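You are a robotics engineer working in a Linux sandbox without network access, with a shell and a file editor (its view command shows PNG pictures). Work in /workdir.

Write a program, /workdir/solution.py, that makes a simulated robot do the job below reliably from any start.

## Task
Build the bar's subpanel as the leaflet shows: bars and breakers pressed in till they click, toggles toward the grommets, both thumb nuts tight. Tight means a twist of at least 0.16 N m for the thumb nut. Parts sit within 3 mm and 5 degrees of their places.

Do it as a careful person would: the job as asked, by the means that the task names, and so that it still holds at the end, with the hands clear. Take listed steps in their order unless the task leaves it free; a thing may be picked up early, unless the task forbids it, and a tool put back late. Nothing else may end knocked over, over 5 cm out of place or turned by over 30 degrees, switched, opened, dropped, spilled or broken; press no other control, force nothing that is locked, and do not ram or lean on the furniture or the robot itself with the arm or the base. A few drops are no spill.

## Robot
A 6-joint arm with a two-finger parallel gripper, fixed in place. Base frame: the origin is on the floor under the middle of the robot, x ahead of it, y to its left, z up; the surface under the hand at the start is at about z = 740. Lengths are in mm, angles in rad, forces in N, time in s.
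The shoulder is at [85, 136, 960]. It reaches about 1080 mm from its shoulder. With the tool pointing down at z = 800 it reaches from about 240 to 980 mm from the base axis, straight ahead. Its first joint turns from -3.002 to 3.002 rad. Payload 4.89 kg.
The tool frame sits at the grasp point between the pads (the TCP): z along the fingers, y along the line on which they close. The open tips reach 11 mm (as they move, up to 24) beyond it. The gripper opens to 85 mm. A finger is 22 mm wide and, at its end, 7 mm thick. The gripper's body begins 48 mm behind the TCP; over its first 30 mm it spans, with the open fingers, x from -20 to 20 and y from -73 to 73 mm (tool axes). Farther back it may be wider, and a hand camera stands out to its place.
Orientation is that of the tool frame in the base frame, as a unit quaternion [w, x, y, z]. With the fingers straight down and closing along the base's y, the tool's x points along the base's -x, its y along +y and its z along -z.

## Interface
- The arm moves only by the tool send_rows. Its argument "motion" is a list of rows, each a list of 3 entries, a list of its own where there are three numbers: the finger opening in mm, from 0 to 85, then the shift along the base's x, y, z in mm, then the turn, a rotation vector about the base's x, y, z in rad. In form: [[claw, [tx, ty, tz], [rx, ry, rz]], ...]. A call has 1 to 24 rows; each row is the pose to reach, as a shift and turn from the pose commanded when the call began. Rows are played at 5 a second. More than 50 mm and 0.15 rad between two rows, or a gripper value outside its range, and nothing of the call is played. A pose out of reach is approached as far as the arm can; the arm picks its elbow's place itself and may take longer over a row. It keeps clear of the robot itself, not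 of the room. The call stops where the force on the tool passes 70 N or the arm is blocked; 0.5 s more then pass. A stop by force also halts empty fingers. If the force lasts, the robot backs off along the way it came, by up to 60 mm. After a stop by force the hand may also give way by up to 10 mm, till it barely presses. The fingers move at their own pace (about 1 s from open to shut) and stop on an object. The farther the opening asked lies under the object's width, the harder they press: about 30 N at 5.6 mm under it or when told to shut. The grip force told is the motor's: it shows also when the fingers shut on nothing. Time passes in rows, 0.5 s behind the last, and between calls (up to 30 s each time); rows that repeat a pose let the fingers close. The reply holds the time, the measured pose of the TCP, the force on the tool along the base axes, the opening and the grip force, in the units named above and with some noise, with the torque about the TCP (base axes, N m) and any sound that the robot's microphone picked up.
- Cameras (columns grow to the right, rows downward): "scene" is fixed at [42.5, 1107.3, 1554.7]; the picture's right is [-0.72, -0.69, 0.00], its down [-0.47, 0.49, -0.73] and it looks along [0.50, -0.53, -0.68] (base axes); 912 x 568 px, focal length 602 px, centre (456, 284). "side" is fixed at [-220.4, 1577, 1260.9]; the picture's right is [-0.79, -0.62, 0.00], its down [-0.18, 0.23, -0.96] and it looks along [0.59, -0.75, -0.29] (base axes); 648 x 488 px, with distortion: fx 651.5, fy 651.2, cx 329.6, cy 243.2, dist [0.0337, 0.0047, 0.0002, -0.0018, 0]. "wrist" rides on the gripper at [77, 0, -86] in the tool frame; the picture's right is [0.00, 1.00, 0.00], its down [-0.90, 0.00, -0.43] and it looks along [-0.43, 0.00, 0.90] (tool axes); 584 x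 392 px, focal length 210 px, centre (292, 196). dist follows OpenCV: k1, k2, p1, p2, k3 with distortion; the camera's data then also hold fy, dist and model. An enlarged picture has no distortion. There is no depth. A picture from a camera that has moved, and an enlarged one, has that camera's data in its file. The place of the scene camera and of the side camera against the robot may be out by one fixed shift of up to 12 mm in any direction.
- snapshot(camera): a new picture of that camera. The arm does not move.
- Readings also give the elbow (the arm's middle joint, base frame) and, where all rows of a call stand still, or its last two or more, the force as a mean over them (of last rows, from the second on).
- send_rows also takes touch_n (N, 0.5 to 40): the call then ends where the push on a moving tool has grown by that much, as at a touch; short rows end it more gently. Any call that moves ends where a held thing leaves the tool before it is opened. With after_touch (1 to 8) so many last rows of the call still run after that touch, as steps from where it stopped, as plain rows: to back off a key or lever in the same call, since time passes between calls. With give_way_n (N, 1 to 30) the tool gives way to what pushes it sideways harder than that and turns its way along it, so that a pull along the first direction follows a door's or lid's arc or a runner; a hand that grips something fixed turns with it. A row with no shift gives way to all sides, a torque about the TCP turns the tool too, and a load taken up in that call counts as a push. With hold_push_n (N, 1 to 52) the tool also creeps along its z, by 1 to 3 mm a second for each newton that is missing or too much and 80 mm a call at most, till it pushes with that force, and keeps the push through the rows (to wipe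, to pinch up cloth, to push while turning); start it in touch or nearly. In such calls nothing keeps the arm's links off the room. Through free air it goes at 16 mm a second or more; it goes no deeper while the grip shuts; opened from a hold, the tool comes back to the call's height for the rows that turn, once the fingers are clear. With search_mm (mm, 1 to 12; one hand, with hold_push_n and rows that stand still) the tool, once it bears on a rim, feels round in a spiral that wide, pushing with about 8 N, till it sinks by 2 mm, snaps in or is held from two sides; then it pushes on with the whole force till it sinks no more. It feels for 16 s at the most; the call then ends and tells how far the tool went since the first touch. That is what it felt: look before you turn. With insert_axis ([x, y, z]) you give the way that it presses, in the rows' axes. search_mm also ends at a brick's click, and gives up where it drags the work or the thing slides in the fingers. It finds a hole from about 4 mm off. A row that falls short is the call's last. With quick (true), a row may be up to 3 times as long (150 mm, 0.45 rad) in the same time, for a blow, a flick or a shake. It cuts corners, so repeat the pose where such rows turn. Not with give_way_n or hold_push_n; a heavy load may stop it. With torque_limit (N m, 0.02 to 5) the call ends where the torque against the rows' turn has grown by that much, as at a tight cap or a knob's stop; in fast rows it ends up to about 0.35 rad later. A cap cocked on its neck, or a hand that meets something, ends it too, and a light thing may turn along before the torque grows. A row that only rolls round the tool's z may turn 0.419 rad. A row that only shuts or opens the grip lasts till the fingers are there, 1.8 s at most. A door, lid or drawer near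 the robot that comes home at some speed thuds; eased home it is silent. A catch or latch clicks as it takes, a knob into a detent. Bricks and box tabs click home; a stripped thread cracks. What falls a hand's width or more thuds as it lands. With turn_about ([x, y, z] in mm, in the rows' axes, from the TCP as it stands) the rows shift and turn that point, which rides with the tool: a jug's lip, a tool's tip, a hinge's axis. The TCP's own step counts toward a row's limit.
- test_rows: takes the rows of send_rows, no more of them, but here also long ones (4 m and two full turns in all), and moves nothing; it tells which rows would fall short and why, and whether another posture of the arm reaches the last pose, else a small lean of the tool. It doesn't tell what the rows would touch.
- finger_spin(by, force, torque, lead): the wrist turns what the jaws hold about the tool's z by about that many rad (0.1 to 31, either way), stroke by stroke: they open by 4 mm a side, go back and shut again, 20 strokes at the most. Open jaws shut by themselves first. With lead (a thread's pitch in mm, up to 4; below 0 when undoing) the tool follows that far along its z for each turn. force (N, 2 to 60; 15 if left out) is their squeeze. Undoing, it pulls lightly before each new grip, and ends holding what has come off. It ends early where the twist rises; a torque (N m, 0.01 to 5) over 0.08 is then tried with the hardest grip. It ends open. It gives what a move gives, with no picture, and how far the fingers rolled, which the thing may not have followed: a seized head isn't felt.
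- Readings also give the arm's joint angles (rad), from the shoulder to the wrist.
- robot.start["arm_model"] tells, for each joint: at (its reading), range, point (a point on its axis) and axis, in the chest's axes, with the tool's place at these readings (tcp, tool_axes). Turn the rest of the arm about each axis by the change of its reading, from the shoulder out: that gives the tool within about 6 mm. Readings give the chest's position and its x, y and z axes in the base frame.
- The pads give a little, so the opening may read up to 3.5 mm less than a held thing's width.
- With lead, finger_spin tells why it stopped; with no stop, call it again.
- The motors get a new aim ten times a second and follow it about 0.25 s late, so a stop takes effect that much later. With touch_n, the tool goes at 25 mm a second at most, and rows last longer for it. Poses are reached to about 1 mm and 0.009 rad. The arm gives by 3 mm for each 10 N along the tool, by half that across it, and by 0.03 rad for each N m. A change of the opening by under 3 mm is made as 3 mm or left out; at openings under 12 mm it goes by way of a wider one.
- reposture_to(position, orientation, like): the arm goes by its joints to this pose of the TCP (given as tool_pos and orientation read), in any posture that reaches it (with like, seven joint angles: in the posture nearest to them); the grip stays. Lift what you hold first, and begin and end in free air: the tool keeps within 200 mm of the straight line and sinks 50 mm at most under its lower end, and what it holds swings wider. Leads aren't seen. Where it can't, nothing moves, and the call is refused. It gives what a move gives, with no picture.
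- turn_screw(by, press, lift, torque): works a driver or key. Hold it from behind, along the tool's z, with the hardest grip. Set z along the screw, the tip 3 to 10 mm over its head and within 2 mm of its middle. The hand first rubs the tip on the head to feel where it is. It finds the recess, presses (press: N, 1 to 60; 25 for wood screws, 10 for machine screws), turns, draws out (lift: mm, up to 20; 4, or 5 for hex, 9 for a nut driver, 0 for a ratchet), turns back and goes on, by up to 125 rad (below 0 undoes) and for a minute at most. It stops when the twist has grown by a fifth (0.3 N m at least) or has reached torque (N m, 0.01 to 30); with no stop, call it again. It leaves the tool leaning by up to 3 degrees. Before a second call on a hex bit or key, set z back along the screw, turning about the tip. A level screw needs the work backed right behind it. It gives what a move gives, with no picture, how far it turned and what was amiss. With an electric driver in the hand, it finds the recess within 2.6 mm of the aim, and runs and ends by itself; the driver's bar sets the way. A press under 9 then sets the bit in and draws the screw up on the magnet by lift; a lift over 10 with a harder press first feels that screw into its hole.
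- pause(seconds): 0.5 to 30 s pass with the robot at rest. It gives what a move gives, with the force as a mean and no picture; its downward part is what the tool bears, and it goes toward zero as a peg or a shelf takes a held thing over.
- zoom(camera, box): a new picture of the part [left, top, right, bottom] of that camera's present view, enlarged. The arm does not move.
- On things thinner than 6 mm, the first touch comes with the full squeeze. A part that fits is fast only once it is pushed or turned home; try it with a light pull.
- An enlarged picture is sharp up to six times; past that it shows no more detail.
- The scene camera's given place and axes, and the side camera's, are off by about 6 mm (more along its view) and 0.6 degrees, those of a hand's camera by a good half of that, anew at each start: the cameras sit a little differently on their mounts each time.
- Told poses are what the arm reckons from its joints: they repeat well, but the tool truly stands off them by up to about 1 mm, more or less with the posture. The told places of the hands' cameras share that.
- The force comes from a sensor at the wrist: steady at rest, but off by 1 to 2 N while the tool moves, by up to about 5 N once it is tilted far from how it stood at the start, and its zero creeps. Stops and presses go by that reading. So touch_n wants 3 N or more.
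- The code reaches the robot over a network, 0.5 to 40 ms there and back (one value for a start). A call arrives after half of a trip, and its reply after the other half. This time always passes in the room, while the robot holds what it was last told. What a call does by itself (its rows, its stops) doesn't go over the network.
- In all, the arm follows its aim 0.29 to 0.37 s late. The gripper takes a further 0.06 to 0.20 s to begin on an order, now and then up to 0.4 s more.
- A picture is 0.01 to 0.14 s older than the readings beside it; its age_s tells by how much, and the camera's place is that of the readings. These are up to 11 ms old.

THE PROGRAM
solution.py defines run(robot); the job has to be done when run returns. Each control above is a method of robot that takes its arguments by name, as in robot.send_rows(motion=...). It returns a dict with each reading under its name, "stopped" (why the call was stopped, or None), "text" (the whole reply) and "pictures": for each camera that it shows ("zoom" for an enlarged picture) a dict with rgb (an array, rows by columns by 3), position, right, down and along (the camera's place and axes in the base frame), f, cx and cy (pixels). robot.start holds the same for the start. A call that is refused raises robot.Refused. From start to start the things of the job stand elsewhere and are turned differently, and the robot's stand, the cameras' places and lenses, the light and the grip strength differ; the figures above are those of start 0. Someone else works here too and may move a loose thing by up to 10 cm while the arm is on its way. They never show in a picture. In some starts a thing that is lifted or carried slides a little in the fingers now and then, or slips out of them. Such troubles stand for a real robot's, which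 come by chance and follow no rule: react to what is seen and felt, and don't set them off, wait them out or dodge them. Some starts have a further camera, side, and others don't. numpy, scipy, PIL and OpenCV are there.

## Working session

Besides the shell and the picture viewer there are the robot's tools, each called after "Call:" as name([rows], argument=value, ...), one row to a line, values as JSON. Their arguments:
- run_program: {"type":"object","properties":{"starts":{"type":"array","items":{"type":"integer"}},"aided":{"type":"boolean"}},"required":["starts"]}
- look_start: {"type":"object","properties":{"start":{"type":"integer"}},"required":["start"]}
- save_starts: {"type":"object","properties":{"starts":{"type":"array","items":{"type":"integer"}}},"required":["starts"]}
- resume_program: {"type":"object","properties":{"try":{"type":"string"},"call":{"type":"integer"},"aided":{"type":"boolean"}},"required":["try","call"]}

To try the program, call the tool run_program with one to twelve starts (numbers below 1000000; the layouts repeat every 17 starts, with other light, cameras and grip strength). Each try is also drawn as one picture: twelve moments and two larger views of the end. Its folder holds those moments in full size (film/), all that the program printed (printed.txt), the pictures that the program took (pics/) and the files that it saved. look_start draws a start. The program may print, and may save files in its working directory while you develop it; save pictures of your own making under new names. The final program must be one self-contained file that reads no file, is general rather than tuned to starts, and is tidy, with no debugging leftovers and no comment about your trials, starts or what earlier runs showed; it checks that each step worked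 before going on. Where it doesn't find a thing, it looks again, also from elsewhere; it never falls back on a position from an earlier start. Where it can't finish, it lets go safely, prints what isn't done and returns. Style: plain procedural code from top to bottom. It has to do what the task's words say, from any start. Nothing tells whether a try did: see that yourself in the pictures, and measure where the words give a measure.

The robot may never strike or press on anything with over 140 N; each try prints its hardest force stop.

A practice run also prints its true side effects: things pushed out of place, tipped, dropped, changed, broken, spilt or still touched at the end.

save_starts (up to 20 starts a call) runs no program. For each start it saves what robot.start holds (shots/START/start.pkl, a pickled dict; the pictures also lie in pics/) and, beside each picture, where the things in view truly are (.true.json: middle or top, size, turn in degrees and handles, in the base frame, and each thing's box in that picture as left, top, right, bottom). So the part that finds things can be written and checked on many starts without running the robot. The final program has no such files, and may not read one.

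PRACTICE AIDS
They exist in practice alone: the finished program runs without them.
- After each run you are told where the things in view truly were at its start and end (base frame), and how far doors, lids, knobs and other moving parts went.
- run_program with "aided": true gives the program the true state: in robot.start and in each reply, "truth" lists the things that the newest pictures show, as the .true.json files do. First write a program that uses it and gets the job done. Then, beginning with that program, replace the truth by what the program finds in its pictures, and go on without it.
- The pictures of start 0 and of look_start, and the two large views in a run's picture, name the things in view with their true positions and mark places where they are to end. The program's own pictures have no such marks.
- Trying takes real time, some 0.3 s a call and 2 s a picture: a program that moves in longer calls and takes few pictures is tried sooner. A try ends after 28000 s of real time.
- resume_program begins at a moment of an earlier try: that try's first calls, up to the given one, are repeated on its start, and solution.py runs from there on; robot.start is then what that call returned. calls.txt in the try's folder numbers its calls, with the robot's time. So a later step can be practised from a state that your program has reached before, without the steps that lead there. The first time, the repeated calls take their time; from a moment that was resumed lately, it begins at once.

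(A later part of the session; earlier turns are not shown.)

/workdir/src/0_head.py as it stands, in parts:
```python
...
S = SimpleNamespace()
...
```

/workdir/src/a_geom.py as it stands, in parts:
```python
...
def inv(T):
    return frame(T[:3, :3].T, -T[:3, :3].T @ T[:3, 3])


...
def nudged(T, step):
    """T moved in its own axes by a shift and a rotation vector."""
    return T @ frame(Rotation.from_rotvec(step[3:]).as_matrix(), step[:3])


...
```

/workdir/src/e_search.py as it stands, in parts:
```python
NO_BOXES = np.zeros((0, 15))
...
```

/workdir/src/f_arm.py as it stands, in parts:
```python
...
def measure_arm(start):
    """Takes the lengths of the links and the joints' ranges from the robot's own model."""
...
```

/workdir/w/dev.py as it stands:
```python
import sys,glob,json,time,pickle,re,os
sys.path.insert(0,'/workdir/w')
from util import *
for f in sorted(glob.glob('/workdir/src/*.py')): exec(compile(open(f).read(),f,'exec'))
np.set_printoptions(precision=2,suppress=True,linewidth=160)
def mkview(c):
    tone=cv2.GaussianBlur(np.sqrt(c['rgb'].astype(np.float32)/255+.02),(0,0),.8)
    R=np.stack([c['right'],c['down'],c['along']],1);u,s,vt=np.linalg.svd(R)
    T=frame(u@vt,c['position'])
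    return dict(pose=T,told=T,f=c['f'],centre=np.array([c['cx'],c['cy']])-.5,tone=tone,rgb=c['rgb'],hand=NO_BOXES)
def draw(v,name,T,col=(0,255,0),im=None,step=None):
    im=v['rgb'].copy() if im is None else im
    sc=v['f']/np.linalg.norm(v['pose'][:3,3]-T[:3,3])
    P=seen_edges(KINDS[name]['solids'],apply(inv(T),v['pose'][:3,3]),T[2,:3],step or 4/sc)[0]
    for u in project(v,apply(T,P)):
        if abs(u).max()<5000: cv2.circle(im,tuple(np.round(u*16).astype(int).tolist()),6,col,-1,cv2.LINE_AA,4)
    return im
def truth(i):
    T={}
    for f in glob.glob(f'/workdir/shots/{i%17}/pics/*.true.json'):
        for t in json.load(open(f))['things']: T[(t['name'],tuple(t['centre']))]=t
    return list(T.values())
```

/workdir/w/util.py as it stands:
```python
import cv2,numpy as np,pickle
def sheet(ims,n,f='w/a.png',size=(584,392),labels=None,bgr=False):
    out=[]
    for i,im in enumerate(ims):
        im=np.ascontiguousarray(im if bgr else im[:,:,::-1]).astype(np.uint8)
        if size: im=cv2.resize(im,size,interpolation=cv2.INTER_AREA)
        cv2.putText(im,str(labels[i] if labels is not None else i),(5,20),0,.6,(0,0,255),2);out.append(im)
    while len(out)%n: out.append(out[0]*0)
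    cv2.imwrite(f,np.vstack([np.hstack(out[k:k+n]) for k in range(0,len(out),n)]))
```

Call:
run_program(starts=[18,19,20,21,22,23,24,25,26,27,28,29], aided=true)

```text
start 18: the program ran to its end; ended at 55 s after 44 calls; force stops 0; side effects: none; picture: runs/008_start18/film.png
truly, at the start (base frame, mm): cable grommet middle [784.0, -332.0, 755.0], turned -77.0 degrees; cable grommet middle [731.0, -337.0, 755.0], turned 72.0 degrees; subpanel cover middle [881.0, -455.0, 762.0], turned -175.0 degrees; main breaker middle [472.0, -408.0, 765.0], turned -75.0 degrees; red breaker middle [348.0, -475.0, 752.0], turned 100.0 degrees; blue breaker middle [442.0, -533.0, 774.0], turned -163.0 degrees; yellow breaker middle [283.0, -640.0, 752.0], turned -5.0 degrees; blue breaker middle [363.0, -649.0, 752.0], turned -144.0 degrees; red breaker middle [623.0, -409.0, 752.0], turned 118.0 degrees; neutral bar middle [457.0, -659.0, 746.0], turned 133.0 degrees; ground bar middle [720.0, -408.0, 746.0], turned 109.0 degrees; thumb nut middle [384.0, -555.0, 751.0], turned 76.0 degrees; thumb nut middle [223.0, -470.0, 751.0], turned -166.0 degrees; black plug middle [167.0, -420.0, 746.0], turned -180.0 degrees
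truly, at the end (base frame, mm): cable grommet middle [784.0, -332.0, 755.0], turned -77.0 degrees; cable grommet middle [731.0, -337.0, 755.0], turned 72.0 degrees; subpanel cover middle [881.0, -455.0, 762.0], turned -175.0 degrees; main breaker middle [472.0, -408.0, 765.0], turned -75.0 degrees; red breaker middle [348.0, -475.0, 752.0], turned 100.0 degrees; blue breaker middle [442.0, -533.0, 774.0], turned -163.0 degrees; yellow breaker middle [283.0, -640.0, 752.0], turned -5.0 degrees; blue breaker middle [363.0, -649.0, 752.0], turned -144.0 degrees; red breaker middle [623.0, -409.0, 752.0], turned 118.0 degrees; neutral bar middle [457.0, -659.0, 746.0], turned 133.0 degrees; ground bar middle [720.0, -408.0, 746.0], turned 109.0 degrees; thumb nut middle [223.0, -470.0, 751.0], turned -166.0 degrees; cover rest middle [887.0, -438.0, 746.0], turned -178.0 degrees
[ 622.9 -563.6  740.1] -179.9 [-1.1  -1.88  0.37  0.07 -0.04 -0.01] [871, 728]

start 19: the program ran to its end; ended at 48 s after 43 calls; force stops 0; side effects: none; picture: runs/008_start19/film.png
truly, at the start (base frame, mm): cable grommet middle [516.0, -484.0, 755.0], turned -25.0 degrees; cable grommet middle [714.0, -519.0, 755.0], turned -30.0 degrees; subpanel cover middle [853.0, -568.0, 762.0], turned -89.0 degrees; main breaker middle [379.0, -409.0, 765.0], turned 154.0 degrees; red breaker middle [324.0, -570.0, 752.0], turned 29.0 degrees; blue breaker middle [256.0, -428.0, 752.0], turned -81.0 degrees; yellow breaker middle [463.0, -639.0, 752.0], turned 43.0 degrees; blue breaker middle [289.0, -758.0, 752.0], turned 77.0 degrees; red breaker middle [431.0, -528.0, 752.0], turned -130.0 degrees; neutral bar middle [658.0, -477.0, 746.0], turned 5.0 degrees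; ground bar middle [496.0, -714.0, 746.0], turned 162.0 degrees; thumb nut middle [728.0, -421.0, 751.0], turned -177.0 degrees; thumb nut middle [563.0, -422.0, 751.0], turned 87.0 degrees; yellow plug middle [87.0, -505.0, 746.0], turned -180.0 degrees; black plug middle [167.0, -470.0, 746.0], turned -180.0 degrees; red plug middle [67.0, -675.0, 746.0], turned -180.0 degrees
truly, at the end (base frame, mm): cable grommet middle [516.0, -484.0, 755.0], turned -25.0 degrees; cable grommet middle [714.0, -519.0, 755.0], turned -30.0 degrees; subpanel cover middle [853.0, -568.0, 762.0], turned -89.0 degrees; main breaker middle [379.0, -409.0, 765.0], turned 154.0 degrees; red breaker middle [324.0, -570.0, 752.0], turned 29.0 degrees; blue breaker middle [256.0, -428.0, 752.0], turned -81.0 degrees; yellow breaker middle [463.0, -639.0, 752.0], turned 43.0 degrees; blue breaker middle [289.0, -758.0, 752.0], turned 77.0 degrees; red breaker middle [431.0, -528.0, 752.0], turned -130.0 degrees; neutral bar middle [658.0, -477.0, 746.0], turned 5.0 degrees; ground bar middle [496.0, -714.0, 746.0], turned 162.0 degrees; thumb nut middle [728.0, -421.0, 751.0], turned -177.0 degrees; thumb nut middle [563.0, -422.0, 751.0], turned 87.0 degrees; cover rest middle [892.0, -522.0, 746.0], turned 171.0 degrees
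[ 626.2 -614.2  740.2] -179.9 [-0.07  1.92 -5.07  0.04  0.01 -0.01] [907, 770]

start 20: the program ran to its end; ended at 58 s after 44 calls; force stops 0; side effects: none; picture: runs/008_start20/film.png
truly, at the start (base frame, mm): cable grommet middle [594.0, -623.0, 755.0], turned 27.0 degrees; cable grommet middle [424.0, -512.0, 755.0], turned -25.0 degrees; subpanel cover middle [927.0, -404.0, 762.0], turned 84.0 degrees; main breaker middle [267.0, -335.0, 765.0], turned -169.0 degrees; red breaker middle [345.0, -414.0, 752.0], turned 47.0 degrees; blue breaker middle [468.0, -585.0, 752.0], turned -164.0 degrees; yellow breaker middle [316.0, -582.0, 752.0], turned 39.0 degrees; blue breaker middle [470.0, -367.0, 752.0], turned -159.0 degrees; red breaker middle [273.0, -475.0, 752.0], turned -144.0 degrees; neutral bar middle [766.0, -375.0, 746.0], turned 157.0 degrees; ground bar middle [693.0, -383.0, 746.0], turned -161.0 degrees; thumb nut middle [377.0, -302.0, 751.0], turned -90.0 degrees; thumb nut middle [478.0, -501.0, 752.0], turned -35.0 degrees; wiring chart middle [-70.0, -744.0, 873.0], turned 180.0 degrees; red plug middle [67.0, -575.0, 746.0], turned -180.0 degrees; blue plug middle [122.0, -629.0, 746.0], turned -180.0 degrees
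truly, at the end (base frame, mm): cable grommet middle [424.0, -512.0, 755.0], turned -25.0 degrees; subpanel cover middle [927.0, -404.0, 762.0], turned 84.0 degrees; main breaker middle [267.0, -335.0, 765.0], turned -169.0 degrees; red breaker middle [345.0, -414.0, 752.0], turned 47.0 degrees; blue breaker middle [468.0, -585.0, 752.0], turned -164.0 degrees; yellow breaker middle [316.0, -582.0, 752.0], turned 39.0 degrees; blue breaker middle [470.0, -367.0, 752.0], turned -159.0 degrees; red breaker middle [273.0, -475.0, 752.0], turned -144.0 degrees; neutral bar middle [766.0, -375.0, 746.0], turned 157.0 degrees; ground bar middle [693.0, -383.0, 746.0], turned -161.0 degrees; thumb nut middle [377.0, -302.0, 751.0], turned -90.0 degrees; thumb nut middle [478.0, -501.0, 752.0], turned -35.0 degrees; cover rest middle [910.0, -435.0, 746.0], turned -180.0 degrees; subpanel leaflet middle [625.0, -749.0, 873.0], turned 180.0 degrees
[ 624.1 -515.7  740.2] 180.0 [ 0.14  2.1  -2.51 -0.04  0.02  0.01] [842, 692]

start 21: the program ran to its end; ended at 55 s after 44 calls; force stops 0; side effects: none; picture: runs/008_start21/film.png
truly, at the start (base frame, mm): cable grommet middle [533.0, -402.0, 755.0], turned 76.0 degrees; cable grommet middle [468.0, -371.0, 755.0], turned 26.0 degrees; subpanel cover middle [845.0, -140.0, 762.0], turned -15.0 degrees; main breaker middle [706.0, -554.0, 765.0], turned 38.0 degrees; red breaker middle [588.0, -554.0, 752.0], turned 75.0 degrees; blue breaker middle [410.0, -454.0, 752.0], turned -70.0 degrees; yellow breaker middle [588.0, -348.0, 752.0], turned -124.0 degrees; blue breaker middle [461.0, -574.0, 752.0], turned 55.0 degrees; red breaker middle [640.0, -657.0, 752.0], turned 127.0 degrees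; neutral bar middle [603.0, -471.0, 746.0], turned 149.0 degrees; ground bar middle [670.0, -220.0, 746.0], turned 41.0 degrees; thumb nut middle [775.0, -519.0, 750.0], turned -96.0 degrees; thumb nut middle [690.0, -299.0, 751.0], turned -176.0 degrees
truly, at the end (base frame, mm): cable grommet middle [533.0, -402.0, 755.0], turned 76.0 degrees; cable grommet middle [468.0, -371.0, 755.0], turned 26.0 degrees; subpanel cover middle [845.0, -140.0, 762.0], turned -15.0 degrees; main breaker middle [706.0, -554.0, 765.0], turned 38.0 degrees; red breaker middle [588.0, -554.0, 752.0], turned 75.0 degrees; blue breaker middle [410.0, -454.0, 752.0], turned -70.0 degrees; yellow breaker middle [588.0, -348.0, 752.0], turned -124.0 degrees; blue breaker middle [461.0, -574.0, 752.0], turned 55.0 degrees; red breaker middle [640.0, -657.0, 752.0], turned 127.0 degrees; neutral bar middle [603.0, -471.0, 746.0], turned 149.0 degrees; ground bar middle [670.0, -220.0, 746.0], turned 41.0 degrees; thumb nut middle [775.0, -519.0, 750.0], turned -96.0 degrees; thumb nut middle [690.0, -299.0, 751.0], turned -176.0 degrees; cover rest middle [885.0, -125.0, 746.0], turned -128.0 degrees
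[ 771.2 -383.4  739.9] -135.0 [-4.3   0.47 -1.55 -0.04 -0.31 -0.08] [843, 785]

start 22: the program ran to its end; ended at 56 s after 44 calls; force stops 0; side effects: none; picture: runs/008_start22/film.png
truly, at the start (base frame, mm): cable grommet middle [824.0, -303.0, 755.0], turned 27.0 degrees; cable grommet middle [629.0, -351.0, 755.0], turned 98.0 degrees; subpanel cover middle [974.0, -453.0, 762.0], turned 104.0 degrees; main breaker middle [461.0, -430.0, 765.0], turned 25.0 degrees; red breaker middle [359.0, -343.0, 752.0], turned -107.0 degrees; blue breaker middle [567.0, -586.0, 752.0], turned -153.0 degrees; yellow breaker middle [421.0, -671.0, 752.0], turned 143.0 degrees; blue breaker middle [719.0, -331.0, 774.0], turned 14.0 degrees; red breaker middle [437.0, -539.0, 774.0], turned -163.0 degrees; neutral bar middle [557.0, -411.0, 746.0], turned 76.0 degrees; ground bar middle [664.0, -397.0, 746.0], turned 172.0 degrees; thumb nut middle [785.0, -406.0, 751.0], turned -119.0 degrees; thumb nut middle [612.0, -305.0, 751.0], turned 177.0 degrees; yellow plug middle [187.0, -405.0, 746.0], turned -180.0 degrees; red plug middle [167.0, -575.0, 746.0], turned -180.0 degrees; wiring chart middle [30.0, -744.0, 873.0], turned 180.0 degrees
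truly, at the end (base frame, mm): cable grommet middle [824.0, -303.0, 755.0], turned 27.0 degrees; cable grommet middle [629.0, -351.0, 755.0], turned 98.0 degrees; subpanel cover middle [974.0, -453.0, 762.0], turned 104.0 degrees; main breaker middle [461.0, -430.0, 765.0], turned 25.0 degrees; red breaker middle [359.0, -343.0, 752.0], turned -107.0 degrees; blue breaker middle [567.0, -586.0, 752.0], turned -153.0 degrees; yellow breaker middle [421.0, -671.0, 752.0], turned 143.0 degrees; blue breaker middle [719.0, -331.0, 774.0], turned 14.0 degrees; red breaker middle [437.0, -539.0, 774.0], turned -163.0 degrees; neutral bar middle [557.0, -411.0, 746.0], turned 76.0 degrees; ground bar middle [664.0, -397.0, 746.0], turned 172.0 degrees; thumb nut middle [785.0, -406.0, 751.0], turned -119.0 degrees; thumb nut middle [612.0, -305.0, 751.0], turned 177.0 degrees; cover rest middle [942.0, -439.0, 746.0], turned -171.0 degrees
[ 726.4 -515.1  739.9] 179.7 [ 1.48  0.36  0.92 -0.07  0.06 -0.01] [925, 764]

start 23: the program ran to its end; ended at 56 s after 44 calls; force stops 0; side effects: none; picture: runs/008_start23/film.png
truly, at the start (base frame, mm): cable grommet middle [706.0, -311.0, 755.0], turned -16.0 degrees; cable grommet middle [658.0, -410.0, 755.0], turned -135.0 degrees; subpanel cover middle [941.0, -433.0, 762.0], turned -100.0 degrees; main breaker middle [485.0, -341.0, 765.0], turned 110.0 degrees; red breaker middle [340.0, -701.0, 752.0], turned -93.0 degrees; blue breaker middle [475.0, -527.0, 752.0], turned -134.0 degrees; yellow breaker middle [353.0, -581.0, 752.0], turned -41.0 degrees; blue breaker middle [369.0, -487.0, 752.0], turned 41.0 degrees; red breaker middle [306.0, -338.0, 752.0], turned 158.0 degrees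; neutral bar middle [570.0, -310.0, 746.0], turned -54.0 degrees; ground bar middle [771.0, -346.0, 746.0], turned 52.0 degrees; thumb nut middle [562.0, -396.0, 751.0], turned 8.0 degrees; thumb nut middle [393.0, -389.0, 751.0], turned 137.0 degrees; black plug middle [217.0, -370.0, 746.0], turned -180.0 degrees; green plug middle [227.0, -602.0, 746.0], turned 180.0 degrees; yellow plug middle [137.0, -405.0, 746.0], turned -180.0 degrees
truly, at the end (base frame, mm): cable grommet middle [706.0, -311.0, 755.0], turned -16.0 degrees; cable grommet middle [658.0, -410.0, 755.0], turned -135.0 degrees; subpanel cover middle [941.0, -433.0, 762.0], turned -100.0 degrees; main breaker middle [485.0, -341.0, 765.0], turned 110.0 degrees; red breaker middle [340.0, -701.0, 752.0], turned -93.0 degrees; blue breaker middle [475.0, -527.0, 752.0], turned -134.0 degrees; yellow breaker middle [353.0, -581.0, 752.0], turned -41.0 degrees; blue breaker middle [369.0, -487.0, 752.0], turned 41.0 degrees; red breaker middle [306.0, -338.0, 752.0], turned 158.0 degrees; neutral bar middle [570.0, -310.0, 746.0], turned -54.0 degrees; ground bar middle [771.0, -346.0, 746.0], turned 52.0 degrees; thumb nut middle [562.0, -396.0, 751.0], turned 8.0 degrees; thumb nut middle [393.0, -389.0, 751.0], turned 137.0 degrees; cover rest middle [954.0, -401.0, 746.0], turned -176.0 degrees; subpanel leaflet middle [700.0, -702.0, 873.0], turned -176.0 degrees
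[ 675.2 -514.7  739.7] 180.0 [-1.53 -1.73 -1.21  0.03 -0.13 -0.03] [883, 727]

start 24: the program ran to its end; ended at 62 s after 50 calls; force stops 0; side effects: none; picture: runs/008_start24/film.png
truly, at the start (base frame, mm): cable grommet middle [425.0, 423.0, 755.0], turned -141.0 degrees; cable grommet middle [336.0, 408.0, 755.0], turned 25.0 degrees; subpanel cover middle [392.0, 864.0, 762.0], turned 176.0 degrees; main breaker middle [504.0, 275.0, 765.0], turned 38.0 degrees; red breaker middle [625.0, 482.0, 774.0], turned -4.0 degrees; blue breaker middle [378.0, 203.0, 752.0], turned 96.0 degrees; yellow breaker middle [535.0, 409.0, 774.0], turned 95.0 degrees; blue breaker middle [314.0, 617.0, 752.0], turned -21.0 degrees; red breaker middle [321.0, 316.0, 752.0], turned -88.0 degrees; neutral bar middle [409.0, 633.0, 746.0], turned 36.0 degrees; ground bar middle [367.0, 508.0, 746.0], turned 131.0 degrees; thumb nut middle [611.0, 333.0, 751.0], turned -171.0 degrees; thumb nut middle [409.0, 363.0, 751.0], turned 54.0 degrees
truly, at the end (base frame, mm): cable grommet middle [425.0, 423.0, 755.0], turned -141.0 degrees; cable grommet middle [336.0, 408.0, 755.0], turned 25.0 degrees; subpanel cover middle [392.0, 864.0, 762.0], turned 176.0 degrees; main breaker middle [504.0, 275.0, 765.0], turned 38.0 degrees; red breaker middle [625.0, 482.0, 774.0], turned -4.0 degrees; blue breaker middle [378.0, 203.0, 752.0], turned 96.0 degrees; yellow breaker middle [535.0, 409.0, 774.0], turned 95.0 degrees; blue breaker middle [314.0, 617.0, 752.0], turned -21.0 degrees; red breaker middle [321.0, 316.0, 752.0], turned -88.0 degrees; neutral bar middle [409.0, 633.0, 746.0], turned 36.0 degrees; ground bar middle [367.0, 508.0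, 746.0], turned 131.0 degrees; thumb nut middle [611.0, 333.0, 751.0], turned -171.0 degrees; thumb nut middle [409.0, 363.0, 751.0], turned 54.0 degrees; cover rest middle [381.0, 858.0, 746.0], turned -92.0 degrees; subpanel leaflet middle [749.0, 575.0, 873.0], turned -90.0 degrees
[514.  574.  740.2] -90.3 [ 0.27  0.28  1.17 -0.05 -0.06 -0.03] [815, 655]

start 25: the program ran to its end; ended at 55 s after 44 calls; force stops 0; side effects: none; picture: runs/008_start25/film.png
truly, at the start (base frame, mm): cable grommet middle [748.0, 42.0, 755.0], turned 104.0 degrees; cable grommet middle [545.0, -146.0, 755.0], turned -136.0 degrees; subpanel cover middle [919.0, 123.0, 762.0], turned -43.0 degrees; main breaker middle [620.0, -181.0, 765.0], turned 131.0 degrees; red breaker middle [629.0, -404.0, 752.0], turned -133.0 degrees; blue breaker middle [653.0, -53.0, 752.0], turned -172.0 degrees; yellow breaker middle [757.0, -513.0, 752.0], turned 7.0 degrees; blue breaker middle [778.0, -30.0, 752.0], turned 164.0 degrees; red breaker middle [711.0, -311.0, 752.0], turned -178.0 degrees; neutral bar middle [577.0, -264.0, 746.0], turned -28.0 degrees; ground bar middle [699.0, 6.0, 746.0], turned -16.0 degrees; thumb nut middle [508.0, -201.0, 751.0], turned -118.0 degrees; thumb nut middle [534.0, -348.0, 751.0], turned -142.0 degrees; yellow plug middle [383.0, -472.0, 746.0], turned -135.0 degrees; black plug middle [415.0, -391.0, 746.0], turned -135.0 degrees; red plug middle [489.0, -607.0, 746.0], turned -135.0 degrees
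truly, at the end (base frame, mm): cable grommet middle [748.0, 42.0, 755.0], turned 104.0 degrees; cable grommet middle [545.0, -146.0, 755.0], turned -136.0 degrees; subpanel cover middle [919.0, 123.0, 762.0], turned -43.0 degrees; main breaker middle [620.0, -181.0, 765.0], turned 131.0 degrees; red breaker middle [629.0, -404.0, 752.0], turned -133.0 degrees; blue breaker middle [653.0, -53.0, 752.0], turned -172.0 degrees; yellow breaker middle [757.0, -513.0, 752.0], turned 7.0 degrees; blue breaker middle [778.0, -30.0, 752.0], turned 164.0 degrees; red breaker middle [711.0, -311.0, 752.0], turned -178.0 degrees; neutral bar middle [577.0, -264.0, 746.0], turned -28.0 degrees; ground bar middle [699.0, 6.0, 746.0], turned -16.0 degrees; thumb nut middle [508.0, -201.0, 751.0], turned -118.0 degrees; thumb nut middle [534.0, -348.0, 751.0], turned -142.0 degrees; cover rest middle [898.0, 98.0, 746.0], turned -133.0 degrees
[ 843.2 -167.4  740.1] -134.7 [ 1.38  0.48  0.45 -0.12  0.15  0.04] [860, 751]

start 26: the program ran to its end; ended at 55 s after 44 calls; force stops 0; side effects: none; picture: runs/008_start26/film.png
truly, at the start (base frame, mm): cable grommet middle [763.0, -124.0, 755.0], turned -42.0 degrees; cable grommet middle [973.0, -106.0, 755.0], turned 59.0 degrees; subpanel cover middle [1083.0, 185.0, 762.0], turned 114.0 degrees; main breaker middle [733.0, -31.0, 765.0], turned -167.0 degrees; red breaker middle [649.0, -93.0, 752.0], turned 26.0 degrees; blue breaker middle [763.0, -232.0, 752.0], turned 58.0 degrees; yellow breaker middle [596.0, -203.0, 752.0], turned 98.0 degrees; blue breaker middle [736.0, -357.0, 752.0], turned 138.0 degrees; red breaker middle [605.0, -28.0, 752.0], turned -30.0 degrees; neutral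 bar middle [781.0, 133.0, 746.0], turned 121.0 degrees; ground bar middle [670.0, 44.0, 746.0], turned 38.0 degrees; thumb nut middle [858.0, 154.0, 751.0], turned -44.0 degrees; thumb nut middle [669.0, -272.0, 751.0], turned 99.0 degrees; black plug middle [486.0, -250.0, 746.0], turned -135.0 degrees; yellow plug middle [454.0, -331.0, 746.0], turned -135.0 degrees; green plug middle [657.0, -407.0, 746.0], turned -135.0 degrees
truly, at the end (base frame, mm): cable grommet middle [763.0, -124.0, 755.0], turned -42.0 degrees; cable grommet middle [973.0, -106.0, 755.0], turned 59.0 degrees; subpanel cover middle [1083.0, 185.0, 762.0], turned 114.0 degrees; main breaker middle [733.0, -31.0, 765.0], turned -167.0 degrees; red breaker middle [649.0, -93.0, 752.0], turned 26.0 degrees; blue breaker middle [763.0, -232.0, 752.0], turned 58.0 degrees; yellow breaker middle [596.0, -203.0, 752.0], turned 98.0 degrees; blue breaker middle [736.0, -357.0, 752.0], turned 138.0 degrees; red breaker middle [605.0, -28.0, 752.0], turned -30.0 degrees; neutral bar middle [781.0, 133.0, 746.0], turned 121.0 degrees; ground bar middle [670.0, 44.0, 746.0], turned 38.0 degrees; thumb nut middle [858.0, 154.0, 751.0], turned -44.0 degrees; thumb nut middle [669.0, -272.0, 751.0], turned 99.0 degrees
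[910.2 -27.2 739.4] -135.2 [-0.17 -0.83 -8.75  0.04  0.   -0.  ] [924, 784]

start 27: the program ran to its end; ended at 54 s after 44 calls; force stops 0; side effects: none; picture: runs/008_start27/film.png
truly, at the start (base frame, mm): cable grommet middle [834.0, -558.0, 755.0], turned -52.0 degrees; cable grommet middle [608.0, -321.0, 755.0], turned -164.0 degrees; subpanel cover middle [952.0, -470.0, 762.0], turned -86.0 degrees; main breaker middle [523.0, -362.0, 765.0], turned -38.0 degrees; red breaker middle [535.0, -466.0, 774.0], turned -3.0 degrees; blue breaker middle [355.0, -455.0, 752.0], turned 25.0 degrees; yellow breaker middle [463.0, -555.0, 752.0], turned -109.0 degrees; blue breaker middle [400.0, -726.0, 752.0], turned -81.0 degrees; red breaker middle [328.0, -340.0, 752.0], turned 146.0 degrees; neutral bar middle [420.0, -389.0, 746.0], turned -84.0 degrees; ground bar middle [635.0, -403.0, 746.0], turned -42.0 degrees; thumb nut middle [783.0, -308.0, 751.0], turned -73.0 degrees; thumb nut middle [751.0, -394.0, 751.0], turned 176.0 degrees; black plug middle [217.0, -370.0, 746.0], turned 180.0 degrees; yellow plug middle [137.0, -405.0, 746.0], turned 180.0 degrees
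truly, at the end (base frame, mm): cable grommet middle [834.0, -558.0, 755.0], turned -52.0 degrees; cable grommet middle [608.0, -321.0, 755.0], turned -164.0 degrees; subpanel cover middle [952.0, -470.0, 762.0], turned -86.0 degrees; main breaker middle [523.0, -362.0, 765.0], turned -38.0 degrees; red breaker middle [535.0, -466.0, 774.0], turned -3.0 degrees; blue breaker middle [355.0, -455.0, 752.0], turned 25.0 degrees; yellow breaker middle [463.0, -555.0, 752.0], turned -109.0 degrees; blue breaker middle [400.0, -726.0, 752.0], turned -81.0 degrees; red breaker middle [328.0, -340.0, 752.0], turned 146.0 degrees; neutral bar middle [420.0, -389.0, 746.0], turned -84.0 degrees; ground bar middle [635.0, -403.0, 746.0], turned -42.0 degrees; thumb nut middle [783.0, -308.0, 751.0], turned -73.0 degrees; thumb nut middle [751.0, -394.0, 751.0], turned 176.0 degrees; cover rest middle [952.0, -470.0, 746.0], turned -176.0 degrees; subpanel leaflet middle [700.0, -741.0, 873.0], turned -177.0 degrees
[ 676.1 -513.8  740.3] 180.0 [ 0.73  1.31 -0.18  0.01  0.14  0.03] [883, 727]

start 28: the program ran to its end; ended at 58 s after 45 calls; force stops 0; side effects: none; picture: runs/008_start28/film.png
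truly, at the start (base frame, mm): cable grommet middle [760.0, -342.0, 755.0], turned -156.0 degrees; cable grommet middle [766.0, -467.0, 755.0], turned 15.0 degrees; subpanel cover middle [896.0, -409.0, 762.0], turned -82.0 degrees; main breaker middle [392.0, -316.0, 765.0], turned -2.0 degrees; red breaker middle [369.0, -510.0, 752.0], turned 121.0 degrees; blue breaker middle [264.0, -541.0, 752.0], turned -171.0 degrees; yellow breaker middle [287.0, -342.0, 752.0], turned -164.0 degrees; blue breaker middle [451.0, -406.0, 752.0], turned -50.0 degrees; red breaker middle [332.0, -655.0, 752.0], turned -58.0 degrees; neutral bar middle [541.0, -341.0, 746.0], turned -75.0 degrees; ground bar middle [688.0, -315.0, 746.0], turned -179.0 degrees; thumb nut middle [491.0, -592.0, 750.0], turned -89.0 degrees; thumb nut middle [708.0, -379.0, 751.0], turned 64.0 degrees; green plug middle [177.0, -602.0, 746.0], turned 180.0 degrees; blue plug middle [122.0, -629.0, 746.0], turned -180.0 degrees; red plug middle [67.0, -575.0, 746.0], turned -180.0 degrees
truly, at the end (base frame, mm): cable grommet middle [760.0, -342.0, 755.0], turned -156.0 degrees; cable grommet middle [766.0, -467.0, 755.0], turned 15.0 degrees; subpanel cover middle [896.0, -409.0, 762.0], turned -82.0 degrees; main breaker middle [392.0, -316.0, 765.0], turned -2.0 degrees; red breaker middle [369.0, -510.0, 752.0], turned 121.0 degrees; blue breaker middle [264.0, -541.0, 752.0], turned -171.0 degrees; yellow breaker middle [287.0, -342.0, 752.0], turned -164.0 degrees; blue breaker middle [451.0, -406.0, 752.0], turned -50.0 degrees; red breaker middle [332.0, -655.0, 752.0], turned -58.0 degrees; neutral bar middle [541.0, -341.0, 746.0], turned -75.0 degrees; ground bar middle [688.0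, -315.0, 746.0], turned -179.0 degrees; thumb nut middle [491.0, -592.0, 750.0], turned -89.0 degrees; thumb nut middle [708.0, -379.0, 751.0], turned 64.0 degrees; cover rest middle [896.0, -409.0, 746.0], turned -172.0 degrees; subpanel leaflet middle [651.0, -737.0, 873.0], turned 180.0 degrees
[ 626.9 -515.   740.5] -180.0 [4.02 0.91 1.11 0.03 0.32 0.09] [844, 694]

start 29: the program ran to its end; ended at 57 s after 44 calls; force stops 0; side effects: none; picture: runs/008_start29/film.png
truly, at the start (base frame, mm): cable grommet middle [701.0, -398.0, 755.0], turned 46.0 degrees; cable grommet middle [710.0, -237.0, 755.0], turned -158.0 degrees; subpanel cover middle [419.0, -556.0, 762.0], turned 127.0 degrees; main breaker middle [805.0, -335.0, 765.0], turned -104.0 degrees; red breaker middle [927.0, -142.0, 752.0], turned 162.0 degrees; blue breaker middle [641.0, -175.0, 752.0], turned -105.0 degrees; yellow breaker middle [788.0, -29.0, 752.0], turned -12.0 degrees; blue breaker middle [786.0, -178.0, 752.0], turned 120.0 degrees; red breaker middle [688.0, -107.0, 752.0], turned -136.0 degrees; neutral bar middle [864.0, -229.0, 746.0], turned 67.0 degrees; ground bar middle [750.0, -381.0, 746.0], turned 120.0 degrees; thumb nut middle [710.0, -474.0, 751.0], turned -107.0 degrees; thumb nut middle [435.0, -383.0, 751.0], turned -11.0 degrees; cover rest middle [419.0, -556.0, 746.0], turned 37.0 degrees; subpanel leaflet middle [408.0, -160.0, 873.0], turned 45.0 degrees
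truly, at the end (base frame, mm): cable grommet middle [701.0, -398.0, 755.0], turned 46.0 degrees; cable grommet middle [710.0, -237.0, 755.0], turned -158.0 degrees; subpanel cover middle [419.0, -556.0, 762.0], turned 127.0 degrees; main breaker middle [805.0, -335.0, 765.0], turned -104.0 degrees; red breaker middle [927.0, -142.0, 752.0], turned 162.0 degrees; blue breaker middle [641.0, -175.0, 752.0], turned -105.0 degrees; yellow breaker middle [788.0, -29.0, 752.0], turned -12.0 degrees; blue breaker middle [786.0, -178.0, 752.0], turned 120.0 degrees; red breaker middle [688.0, -107.0, 752.0], turned -136.0 degrees; neutral bar middle [864.0, -229.0, 746.0], turned 67.0 degrees; ground bar middle [750.0, -381.0, 746.0], turned 120.0 degrees; thumb nut middle [710.0, -474.0, 751.0], turned -107.0 degrees; thumb nut middle [435.0, -383.0, 751.0], turned -11.0 degrees; cover rest middle [419.0, -556.0, 746.0], turned 37.0 degrees
[ 573.1 -324.4  740.8] 45.2 [ 3.05 -1.16  2.03  0.06  0.23  0.05] [593, 637]
```

Call:
run_program(starts=[30,31,32,33,17], aided=true)

```text
start 30: the program ran to its end; ended at 48 s after 44 calls; force stops 0; side effects: none; picture: runs/009_start30/film.png
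truly, at the start (base frame, mm): cable grommet middle [619.0, 775.0, 755.0], turned -17.0 degrees; cable grommet middle [428.0, 479.0, 755.0], turned 98.0 degrees; subpanel cover middle [604.0, 893.0, 762.0], turned 5.0 degrees; main breaker middle [448.0, 554.0, 765.0], turned -165.0 degrees; red breaker middle [464.0, 341.0, 752.0], turned -61.0 degrees; blue breaker middle [728.0, 275.0, 752.0], turned 116.0 degrees; yellow breaker middle [482.0, 259.0, 752.0], turned -74.0 degrees; blue breaker middle [421.0, 411.0, 752.0], turned 126.0 degrees; red breaker middle [682.0, 399.0, 752.0], turned 116.0 degrees; neutral bar middle [481.0, 691.0, 746.0], turned 48.0 degrees; ground bar middle [484.0, 746.0, 746.0], turned -6.0 degrees; thumb nut middle [547.0, 466.0, 751.0], turned 152.0 degrees; thumb nut middle [574.0, 365.0, 751.0], turned -172.0 degrees; black plug middle [470.0, 167.0, 746.0], turned -90.0 degrees; yellow plug middle [505.0, 87.0, 746.0], turned -90.0 degrees
truly, at the end (base frame, mm): cable grommet middle [619.0, 775.0, 755.0], turned -17.0 degrees; cable grommet middle [428.0, 479.0, 755.0], turned 98.0 degrees; subpanel cover middle [604.0, 893.0, 762.0], turned 5.0 degrees; main breaker middle [448.0, 554.0, 765.0], turned -165.0 degrees; red breaker middle [464.0, 341.0, 752.0], turned -61.0 degrees; blue breaker middle [728.0, 275.0, 752.0], turned 116.0 degrees; yellow breaker middle [482.0, 259.0, 752.0], turned -74.0 degrees; blue breaker middle [421.0, 411.0, 752.0], turned 126.0 degrees; red breaker middle [682.0, 399.0, 752.0], turned 116.0 degrees; neutral bar middle [481.0, 691.0, 746.0], turned 48.0 degrees; ground bar middle [484.0, 746.0, 746.0], turned -6.0 degrees; thumb nut middle [547.0, 466.0, 751.0], turned 152.0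 degrees; thumb nut middle [574.0, 365.0, 751.0], turned -172.0 degrees
[615.  623.  739.9] -90.7 [-0.72  0.91 -2.4   0.02  0.02  0.01] [914, 760]

start 31: the program ran to its end; ended at 57 s after 44 calls; force stops 0; side effects: none; picture: runs/009_start31/film.png
truly, at the start (base frame, mm): cable grommet middle [593.0, 270.0, 755.0], turned -164.0 degrees; cable grommet middle [747.0, 161.0, 755.0], turned 148.0 degrees; subpanel cover middle [755.0, 638.0, 762.0], turned -17.0 degrees; main breaker middle [655.0, 152.0, 765.0], turned -57.0 degrees; red breaker middle [1003.0, 51.0, 752.0], turned -158.0 degrees; blue breaker middle [840.0, 188.0, 774.0], turned -68.0 degrees; yellow breaker middle [882.0, 14.0, 752.0], turned 169.0 degrees; blue breaker middle [744.0, 41.0, 752.0], turned 91.0 degrees; red breaker middle [895.0, 98.0, 752.0], turned -23.0 degrees; neutral bar middle [607.0, 473.0, 746.0], turned -49.0 degrees; ground bar middle [703.0, 473.0, 746.0], turned -151.0 degrees; thumb nut middle [614.0, 369.0, 751.0], turned 178.0 degrees; thumb nut middle [672.0, 287.0, 751.0], turned -58.0 degrees; black plug middle [670.0, -83.0, 746.0], turned -90.0 degrees; yellow plug middle [705.0, -163.0, 746.0], turned -90.0 degrees
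truly, at the end (base frame, mm): cable grommet middle [593.0, 270.0, 755.0], turned -164.0 degrees; cable grommet middle [747.0, 161.0, 755.0], turned 148.0 degrees; subpanel cover middle [755.0, 638.0, 762.0], turned -17.0 degrees; main breaker middle [655.0, 152.0, 765.0], turned -57.0 degrees; red breaker middle [1003.0, 51.0, 752.0], turned -158.0 degrees; blue breaker middle [840.0, 188.0, 774.0], turned -68.0 degrees; yellow breaker middle [882.0, 14.0, 752.0], turned 169.0 degrees; blue breaker middle [744.0, 41.0, 752.0], turned 91.0 degrees; red breaker middle [895.0, 98.0, 752.0], turned -23.0 degrees; neutral bar middle [607.0, 473.0, 746.0], turned -49.0 degrees; ground bar middle [703.0, 473.0, 746.0], turned -151.0 degrees; thumb nut middle [614.0, 369.0, 751.0], turned 178.0 degrees; thumb nut middle [672.0, 287.0, 751.0], turned -58.0 degrees; cover rest middle [755.0, 638.0, 746.0], turned -107.0 degrees
[816.  376.5 740.4] -90.0 [ 1.42 -0.59  7.02 -0.19 -0.03 -0.06] [895, 804]

start 32: the program ran to its end; ended at 54 s after 45 calls; force stops 0; side effects: none; picture: runs/009_start32/film.png
truly, at the start (base frame, mm): cable grommet middle [807.0, -99.0, 755.0], turned -26.0 degrees; cable grommet middle [904.0, -104.0, 755.0], turned 178.0 degrees; subpanel cover middle [1069.0, 262.0, 762.0], turned -71.0 degrees; main breaker middle [679.0, -147.0, 765.0], turned -30.0 degrees; red breaker middle [622.0, -192.0, 774.0], turned 44.0 degrees; blue breaker middle [791.0, 115.0, 752.0], turned 174.0 degrees; yellow breaker middle [778.0, -260.0, 752.0], turned -42.0 degrees; blue breaker middle [726.0, -24.0, 752.0], turned 29.0 degrees; red breaker middle [586.0, -6.0, 752.0], turned 59.0 degrees; neutral bar middle [716.0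, 166.0, 746.0], turned -25.0 degrees; ground bar middle [701.0, 71.0, 746.0], turned -131.0 degrees; thumb nut middle [572.0, -101.0, 751.0], turned -68.0 degrees; thumb nut middle [857.0, 239.0, 751.0], turned 33.0 degrees; black plug middle [486.0, -179.0, 746.0], turned -135.0 degrees; yellow plug middle [454.0, -260.0, 746.0], turned -135.0 degrees; green plug middle [657.0, -336.0, 746.0], turned -135.0 degrees
truly, at the end (base frame, mm): cable grommet middle [807.0, -99.0, 755.0], turned -26.0 degrees; cable grommet middle [904.0, -104.0, 755.0], turned 178.0 degrees; subpanel cover middle [1069.0, 262.0, 762.0], turned -71.0 degrees; main breaker middle [679.0, -147.0, 765.0], turned -30.0 degrees; red breaker middle [622.0, -192.0, 774.0], turned 44.0 degrees; blue breaker middle [791.0, 115.0, 752.0], turned 174.0 degrees; yellow breaker middle [778.0, -260.0, 752.0], turned -42.0 degrees; blue breaker middle [726.0, -24.0, 752.0], turned 29.0 degrees; red breaker middle [586.0, -6.0, 752.0], turned 59.0 degrees; neutral bar middle [716.0, 166.0, 746.0], turned -25.0 degrees; ground bar middle [701.0, 71.0, 746.0], turned -131.0 degrees; thumb nut middle [572.0, -101.0, 751.0], turned -68.0 degrees; thumb nut middle [857.0, 239.0, 751.0], turned 33.0 degrees; cover rest middle [1085.0, 240.0, 746.0], turned -140.0 degrees
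[911.8  43.9 740.1] -135.3 [ 0.21 -1.42 -5.55  0.17 -0.   -0.  ] [931, 780]

start 33: the program ran to its end; ended at 54 s after 44 calls; force stops 0; side effects: none; picture: runs/009_start33/film.png
truly, at the start (base frame, mm): cable grommet middle [524.0, -383.0, 755.0], turned 58.0 degrees; cable grommet middle [657.0, -413.0, 755.0], turned -27.0 degrees; subpanel cover middle [879.0, -614.0, 762.0], turned -84.0 degrees; main breaker middle [484.0, -460.0, 765.0], turned -55.0 degrees; red breaker middle [265.0, -487.0, 752.0], turned 14.0 degrees; blue breaker middle [342.0, -758.0, 752.0], turned 77.0 degrees; yellow breaker middle [376.0, -525.0, 752.0], turned -27.0 degrees; blue breaker middle [245.0, -706.0, 752.0], turned -151.0 degrees; red breaker middle [386.0, -650.0, 752.0], turned -142.0 degrees; neutral bar middle [611.0, -484.0, 746.0], turned -8.0 degrees; ground bar middle [693.0, -508.0, 746.0], turned 36.0 degrees; thumb nut middle [916.0, -447.0, 751.0], turned 122.0 degrees; thumb nut middle [259.0, -595.0, 750.0], turned -73.0 degrees
truly, at the end (base frame, mm): cable grommet middle [524.0, -383.0, 755.0], turned 58.0 degrees; cable grommet middle [657.0, -413.0, 755.0], turned -27.0 degrees; subpanel cover middle [879.0, -614.0, 762.0], turned -84.0 degrees; main breaker middle [484.0, -460.0, 765.0], turned -55.0 degrees; red breaker middle [265.0, -487.0, 752.0], turned 14.0 degrees; blue breaker middle [342.0, -758.0, 752.0], turned 77.0 degrees; yellow breaker middle [376.0, -525.0, 752.0], turned -27.0 degrees; blue breaker middle [245.0, -706.0, 752.0], turned -151.0 degrees; red breaker middle [386.0, -650.0, 752.0], turned -142.0 degrees; neutral bar middle [611.0, -484.0, 746.0], turned -8.0 degrees; ground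 bar middle [693.0, -508.0, 746.0], turned 36.0 degrees; thumb nut middle [916.0, -447.0, 751.0], turned 122.0 degrees; thumb nut middle [259.0, -595.0, 750.0], turned -73.0 degrees; cover rest middle [879.0, -614.0, 746.0], turned -174.0 degrees
[ 625.4 -612.9  739.9] -179.6 [-4.76  3.39 -1.44 -0.25 -0.21 -0.01] [906, 769]

start 17: the program ran to its end; ended at 48 s after 43 calls; force stops 0; side effects: none; picture: runs/009_start17/film.png
truly, at the start (base frame, mm): cable grommet middle [437.0, 711.0, 755.0], turned 111.0 degrees; cable grommet middle [481.0, 475.0, 755.0], turned -57.0 degrees; subpanel cover middle [514.0, 906.0, 762.0], turned -3.0 degrees; main breaker middle [634.0, 387.0, 765.0], turned 79.0 degrees; red breaker middle [428.0, 559.0, 752.0], turned 60.0 degrees; blue breaker middle [425.0, 314.0, 752.0], turned -123.0 degrees; yellow breaker middle [526.0, 361.0, 752.0], turned 114.0 degrees; blue breaker middle [414.0, 426.0, 752.0], turned 95.0 degrees; red breaker middle [660.0, 442.0, 752.0], turned -99.0 degrees; neutral bar middle [533.0, 493.0, 746.0], turned 106.0 degrees; ground bar middle [529.0, 781.0, 746.0], turned 153.0 degrees; thumb nut middle [487.0, 716.0, 751.0], turned 40.0 degrees; thumb nut middle [748.0, 407.0, 751.0], turned -96.0 degrees; black plug middle [470.0, 167.0, 746.0], turned -90.0 degrees
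truly, at the end (base frame, mm): cable grommet middle [437.0, 711.0, 755.0], turned 111.0 degrees; cable grommet middle [481.0, 475.0, 755.0], turned -57.0 degrees; subpanel cover middle [514.0, 906.0, 762.0], turned -3.0 degrees; main breaker middle [634.0, 387.0, 765.0], turned 79.0 degrees; red breaker middle [428.0, 559.0, 752.0], turned 60.0 degrees; blue breaker middle [425.0, 314.0, 752.0], turned -123.0 degrees; yellow breaker middle [526.0, 361.0, 752.0], turned 114.0 degrees; blue breaker middle [414.0, 426.0, 752.0], turned 95.0 degrees; red breaker middle [660.0, 442.0, 752.0], turned -99.0 degrees; neutral bar middle [533.0, 493.0, 746.0], turned 106.0 degrees; ground bar middle [529.0, 781.0, 746.0], turned 153.0 degrees; thumb nut middle [487.0, 716.0, 751.0], turned 40.0 degrees; thumb nut middle [748.0, 407.0, 751.0], turned -96.0 degrees; cover rest middle [514.0, 906.0, 746.0], turned -93.0 degrees
[612.9 625.4 739.7] -89.9 [ 1.31  2.55 -1.54 -0.18  0.12  0.04] [914, 761]
```

```bash
cd /workdir
cat >> w/dev.py <<'E'
def mk(v,err): return dict(v,pose=nudged(v['told'],err),tone=cv2.GaussianBlur(np.sqrt(v['rgb'].astype(np.float32)/255+.02),(0,0),.8))
def load(L,pat='00[89]'):
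    f=sorted(glob.glob(f'/workdir/runs/{pat}_start{L+17}/survey.pkl'))[-1]
    d=pickle.load(open(f,'rb'))
    for k in('cal','tiles','wide'): d[k]=[mk(v,d['err']) for v in d[k]]
    st=pickle.load(open(f'/workdir/shots/{L}/start.pkl','rb'));measure_arm(st)
    S.bench=d['T'][2,3];S.camera_error=d['err'];S.things=[];S.held=None;S.gap=85.;S.clutter=NO_BOXES
    return d
E
cat > w/t4.py <<'E'
from dev import *
def sweep(ref,others,shrink=1.5):
    def prep(v):
        g=cv2.resize(v['tone'].mean(2),None,fx=1/shrink,fy=1/shrink,interpolation=cv2.INTER_AREA)
        K=np.array([[v['f']/shrink,0,(v['centre'][0]+.5)/shrink-.5],[0,v['f']/shrink,(v['centre'][1]+.5)/shrink-.5],[0,0,1]])
        return g,K
    g,K=prep(ref);h,w=g.shape
    B=lambda x:cv2.blur(x,(5,5))
    m=B(g);var=B(g*g)-m*m
    eye=ref['pose'][:3,3];H0=eye[2]-S.bench
    depths=1/np.linspace(1/(H0-290),1/(H0+760),150)
    rays=ref['pose'][:3,:3]@np.linalg.inv(K)
    P=[prep(o) for o in others]
    sc=np.zeros((len(depths),h,w),np.float32)
    for k,d in enumerate(depths):
        N=[]
        for o,(go,Ko) in zip(others,P):
            H=Ko@o['pose'][:3,:3].T@(d*rays-np.outer(eye-o['pose'][:3,3],rays[2]))
            x=cv2.warpPerspective(go,H,(w,h),flags=cv2.INTER_LINEAR|cv2.WARP_INVERSE_MAP)
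            mx=B(x);N.append((2*(B(x*g)-mx*m))/(B(x*x)-mx*mx+var+2e-5)*(np.abs(mx-m)<.15))
        N=np.array(N);N=np.maximum(N,0)
        sc[k]=cv2.blur((N**2).sum(0),(3,3))
    best=sc.argmax(0);s=sc.max(0)
    z=eye[2]-depths[best]
    u=np.stack(np.meshgrid(np.arange(w),np.arange(h)),-1)
    R=np.concatenate([u,np.ones((h,w,1))],-1)@rays.T
    pts=eye+R*(depths[best]/-R[...,2])[...,None]
    return pts,s,var
L=int(sys.argv[1]);d=load(L);W=d['wide'];ims=[];t=time.time();allp=[]
for i,r in enumerate(W):
    o=sorted([v for v in W if v is not r],key=lambda v:np.linalg.norm(v['pose'][:3,3]-r['pose'][:3,3]))[:5]
    p,s,var=sweep(r,o)
    ok=(s>1.3)&(var>2e-4)
    z=p[...,2]-S.bench
    c=cv2.applyColorMap(np.clip(np.sqrt(np.maximum(z,0)/290)*255,0,255).astype(np.uint8),cv2.COLORMAP_TURBO)[...,::-1].copy();c[~ok]=255;c[ok&(z<-10)]=128
    allp.append(p[ok&(z>10)])
    if i in(4,5,7): ims+=[r['rgb'],c]
print(time.time()-t)
sheet(ims,2)
E
python3 w/t4.py 16
```

```text
8.930161476135254
```

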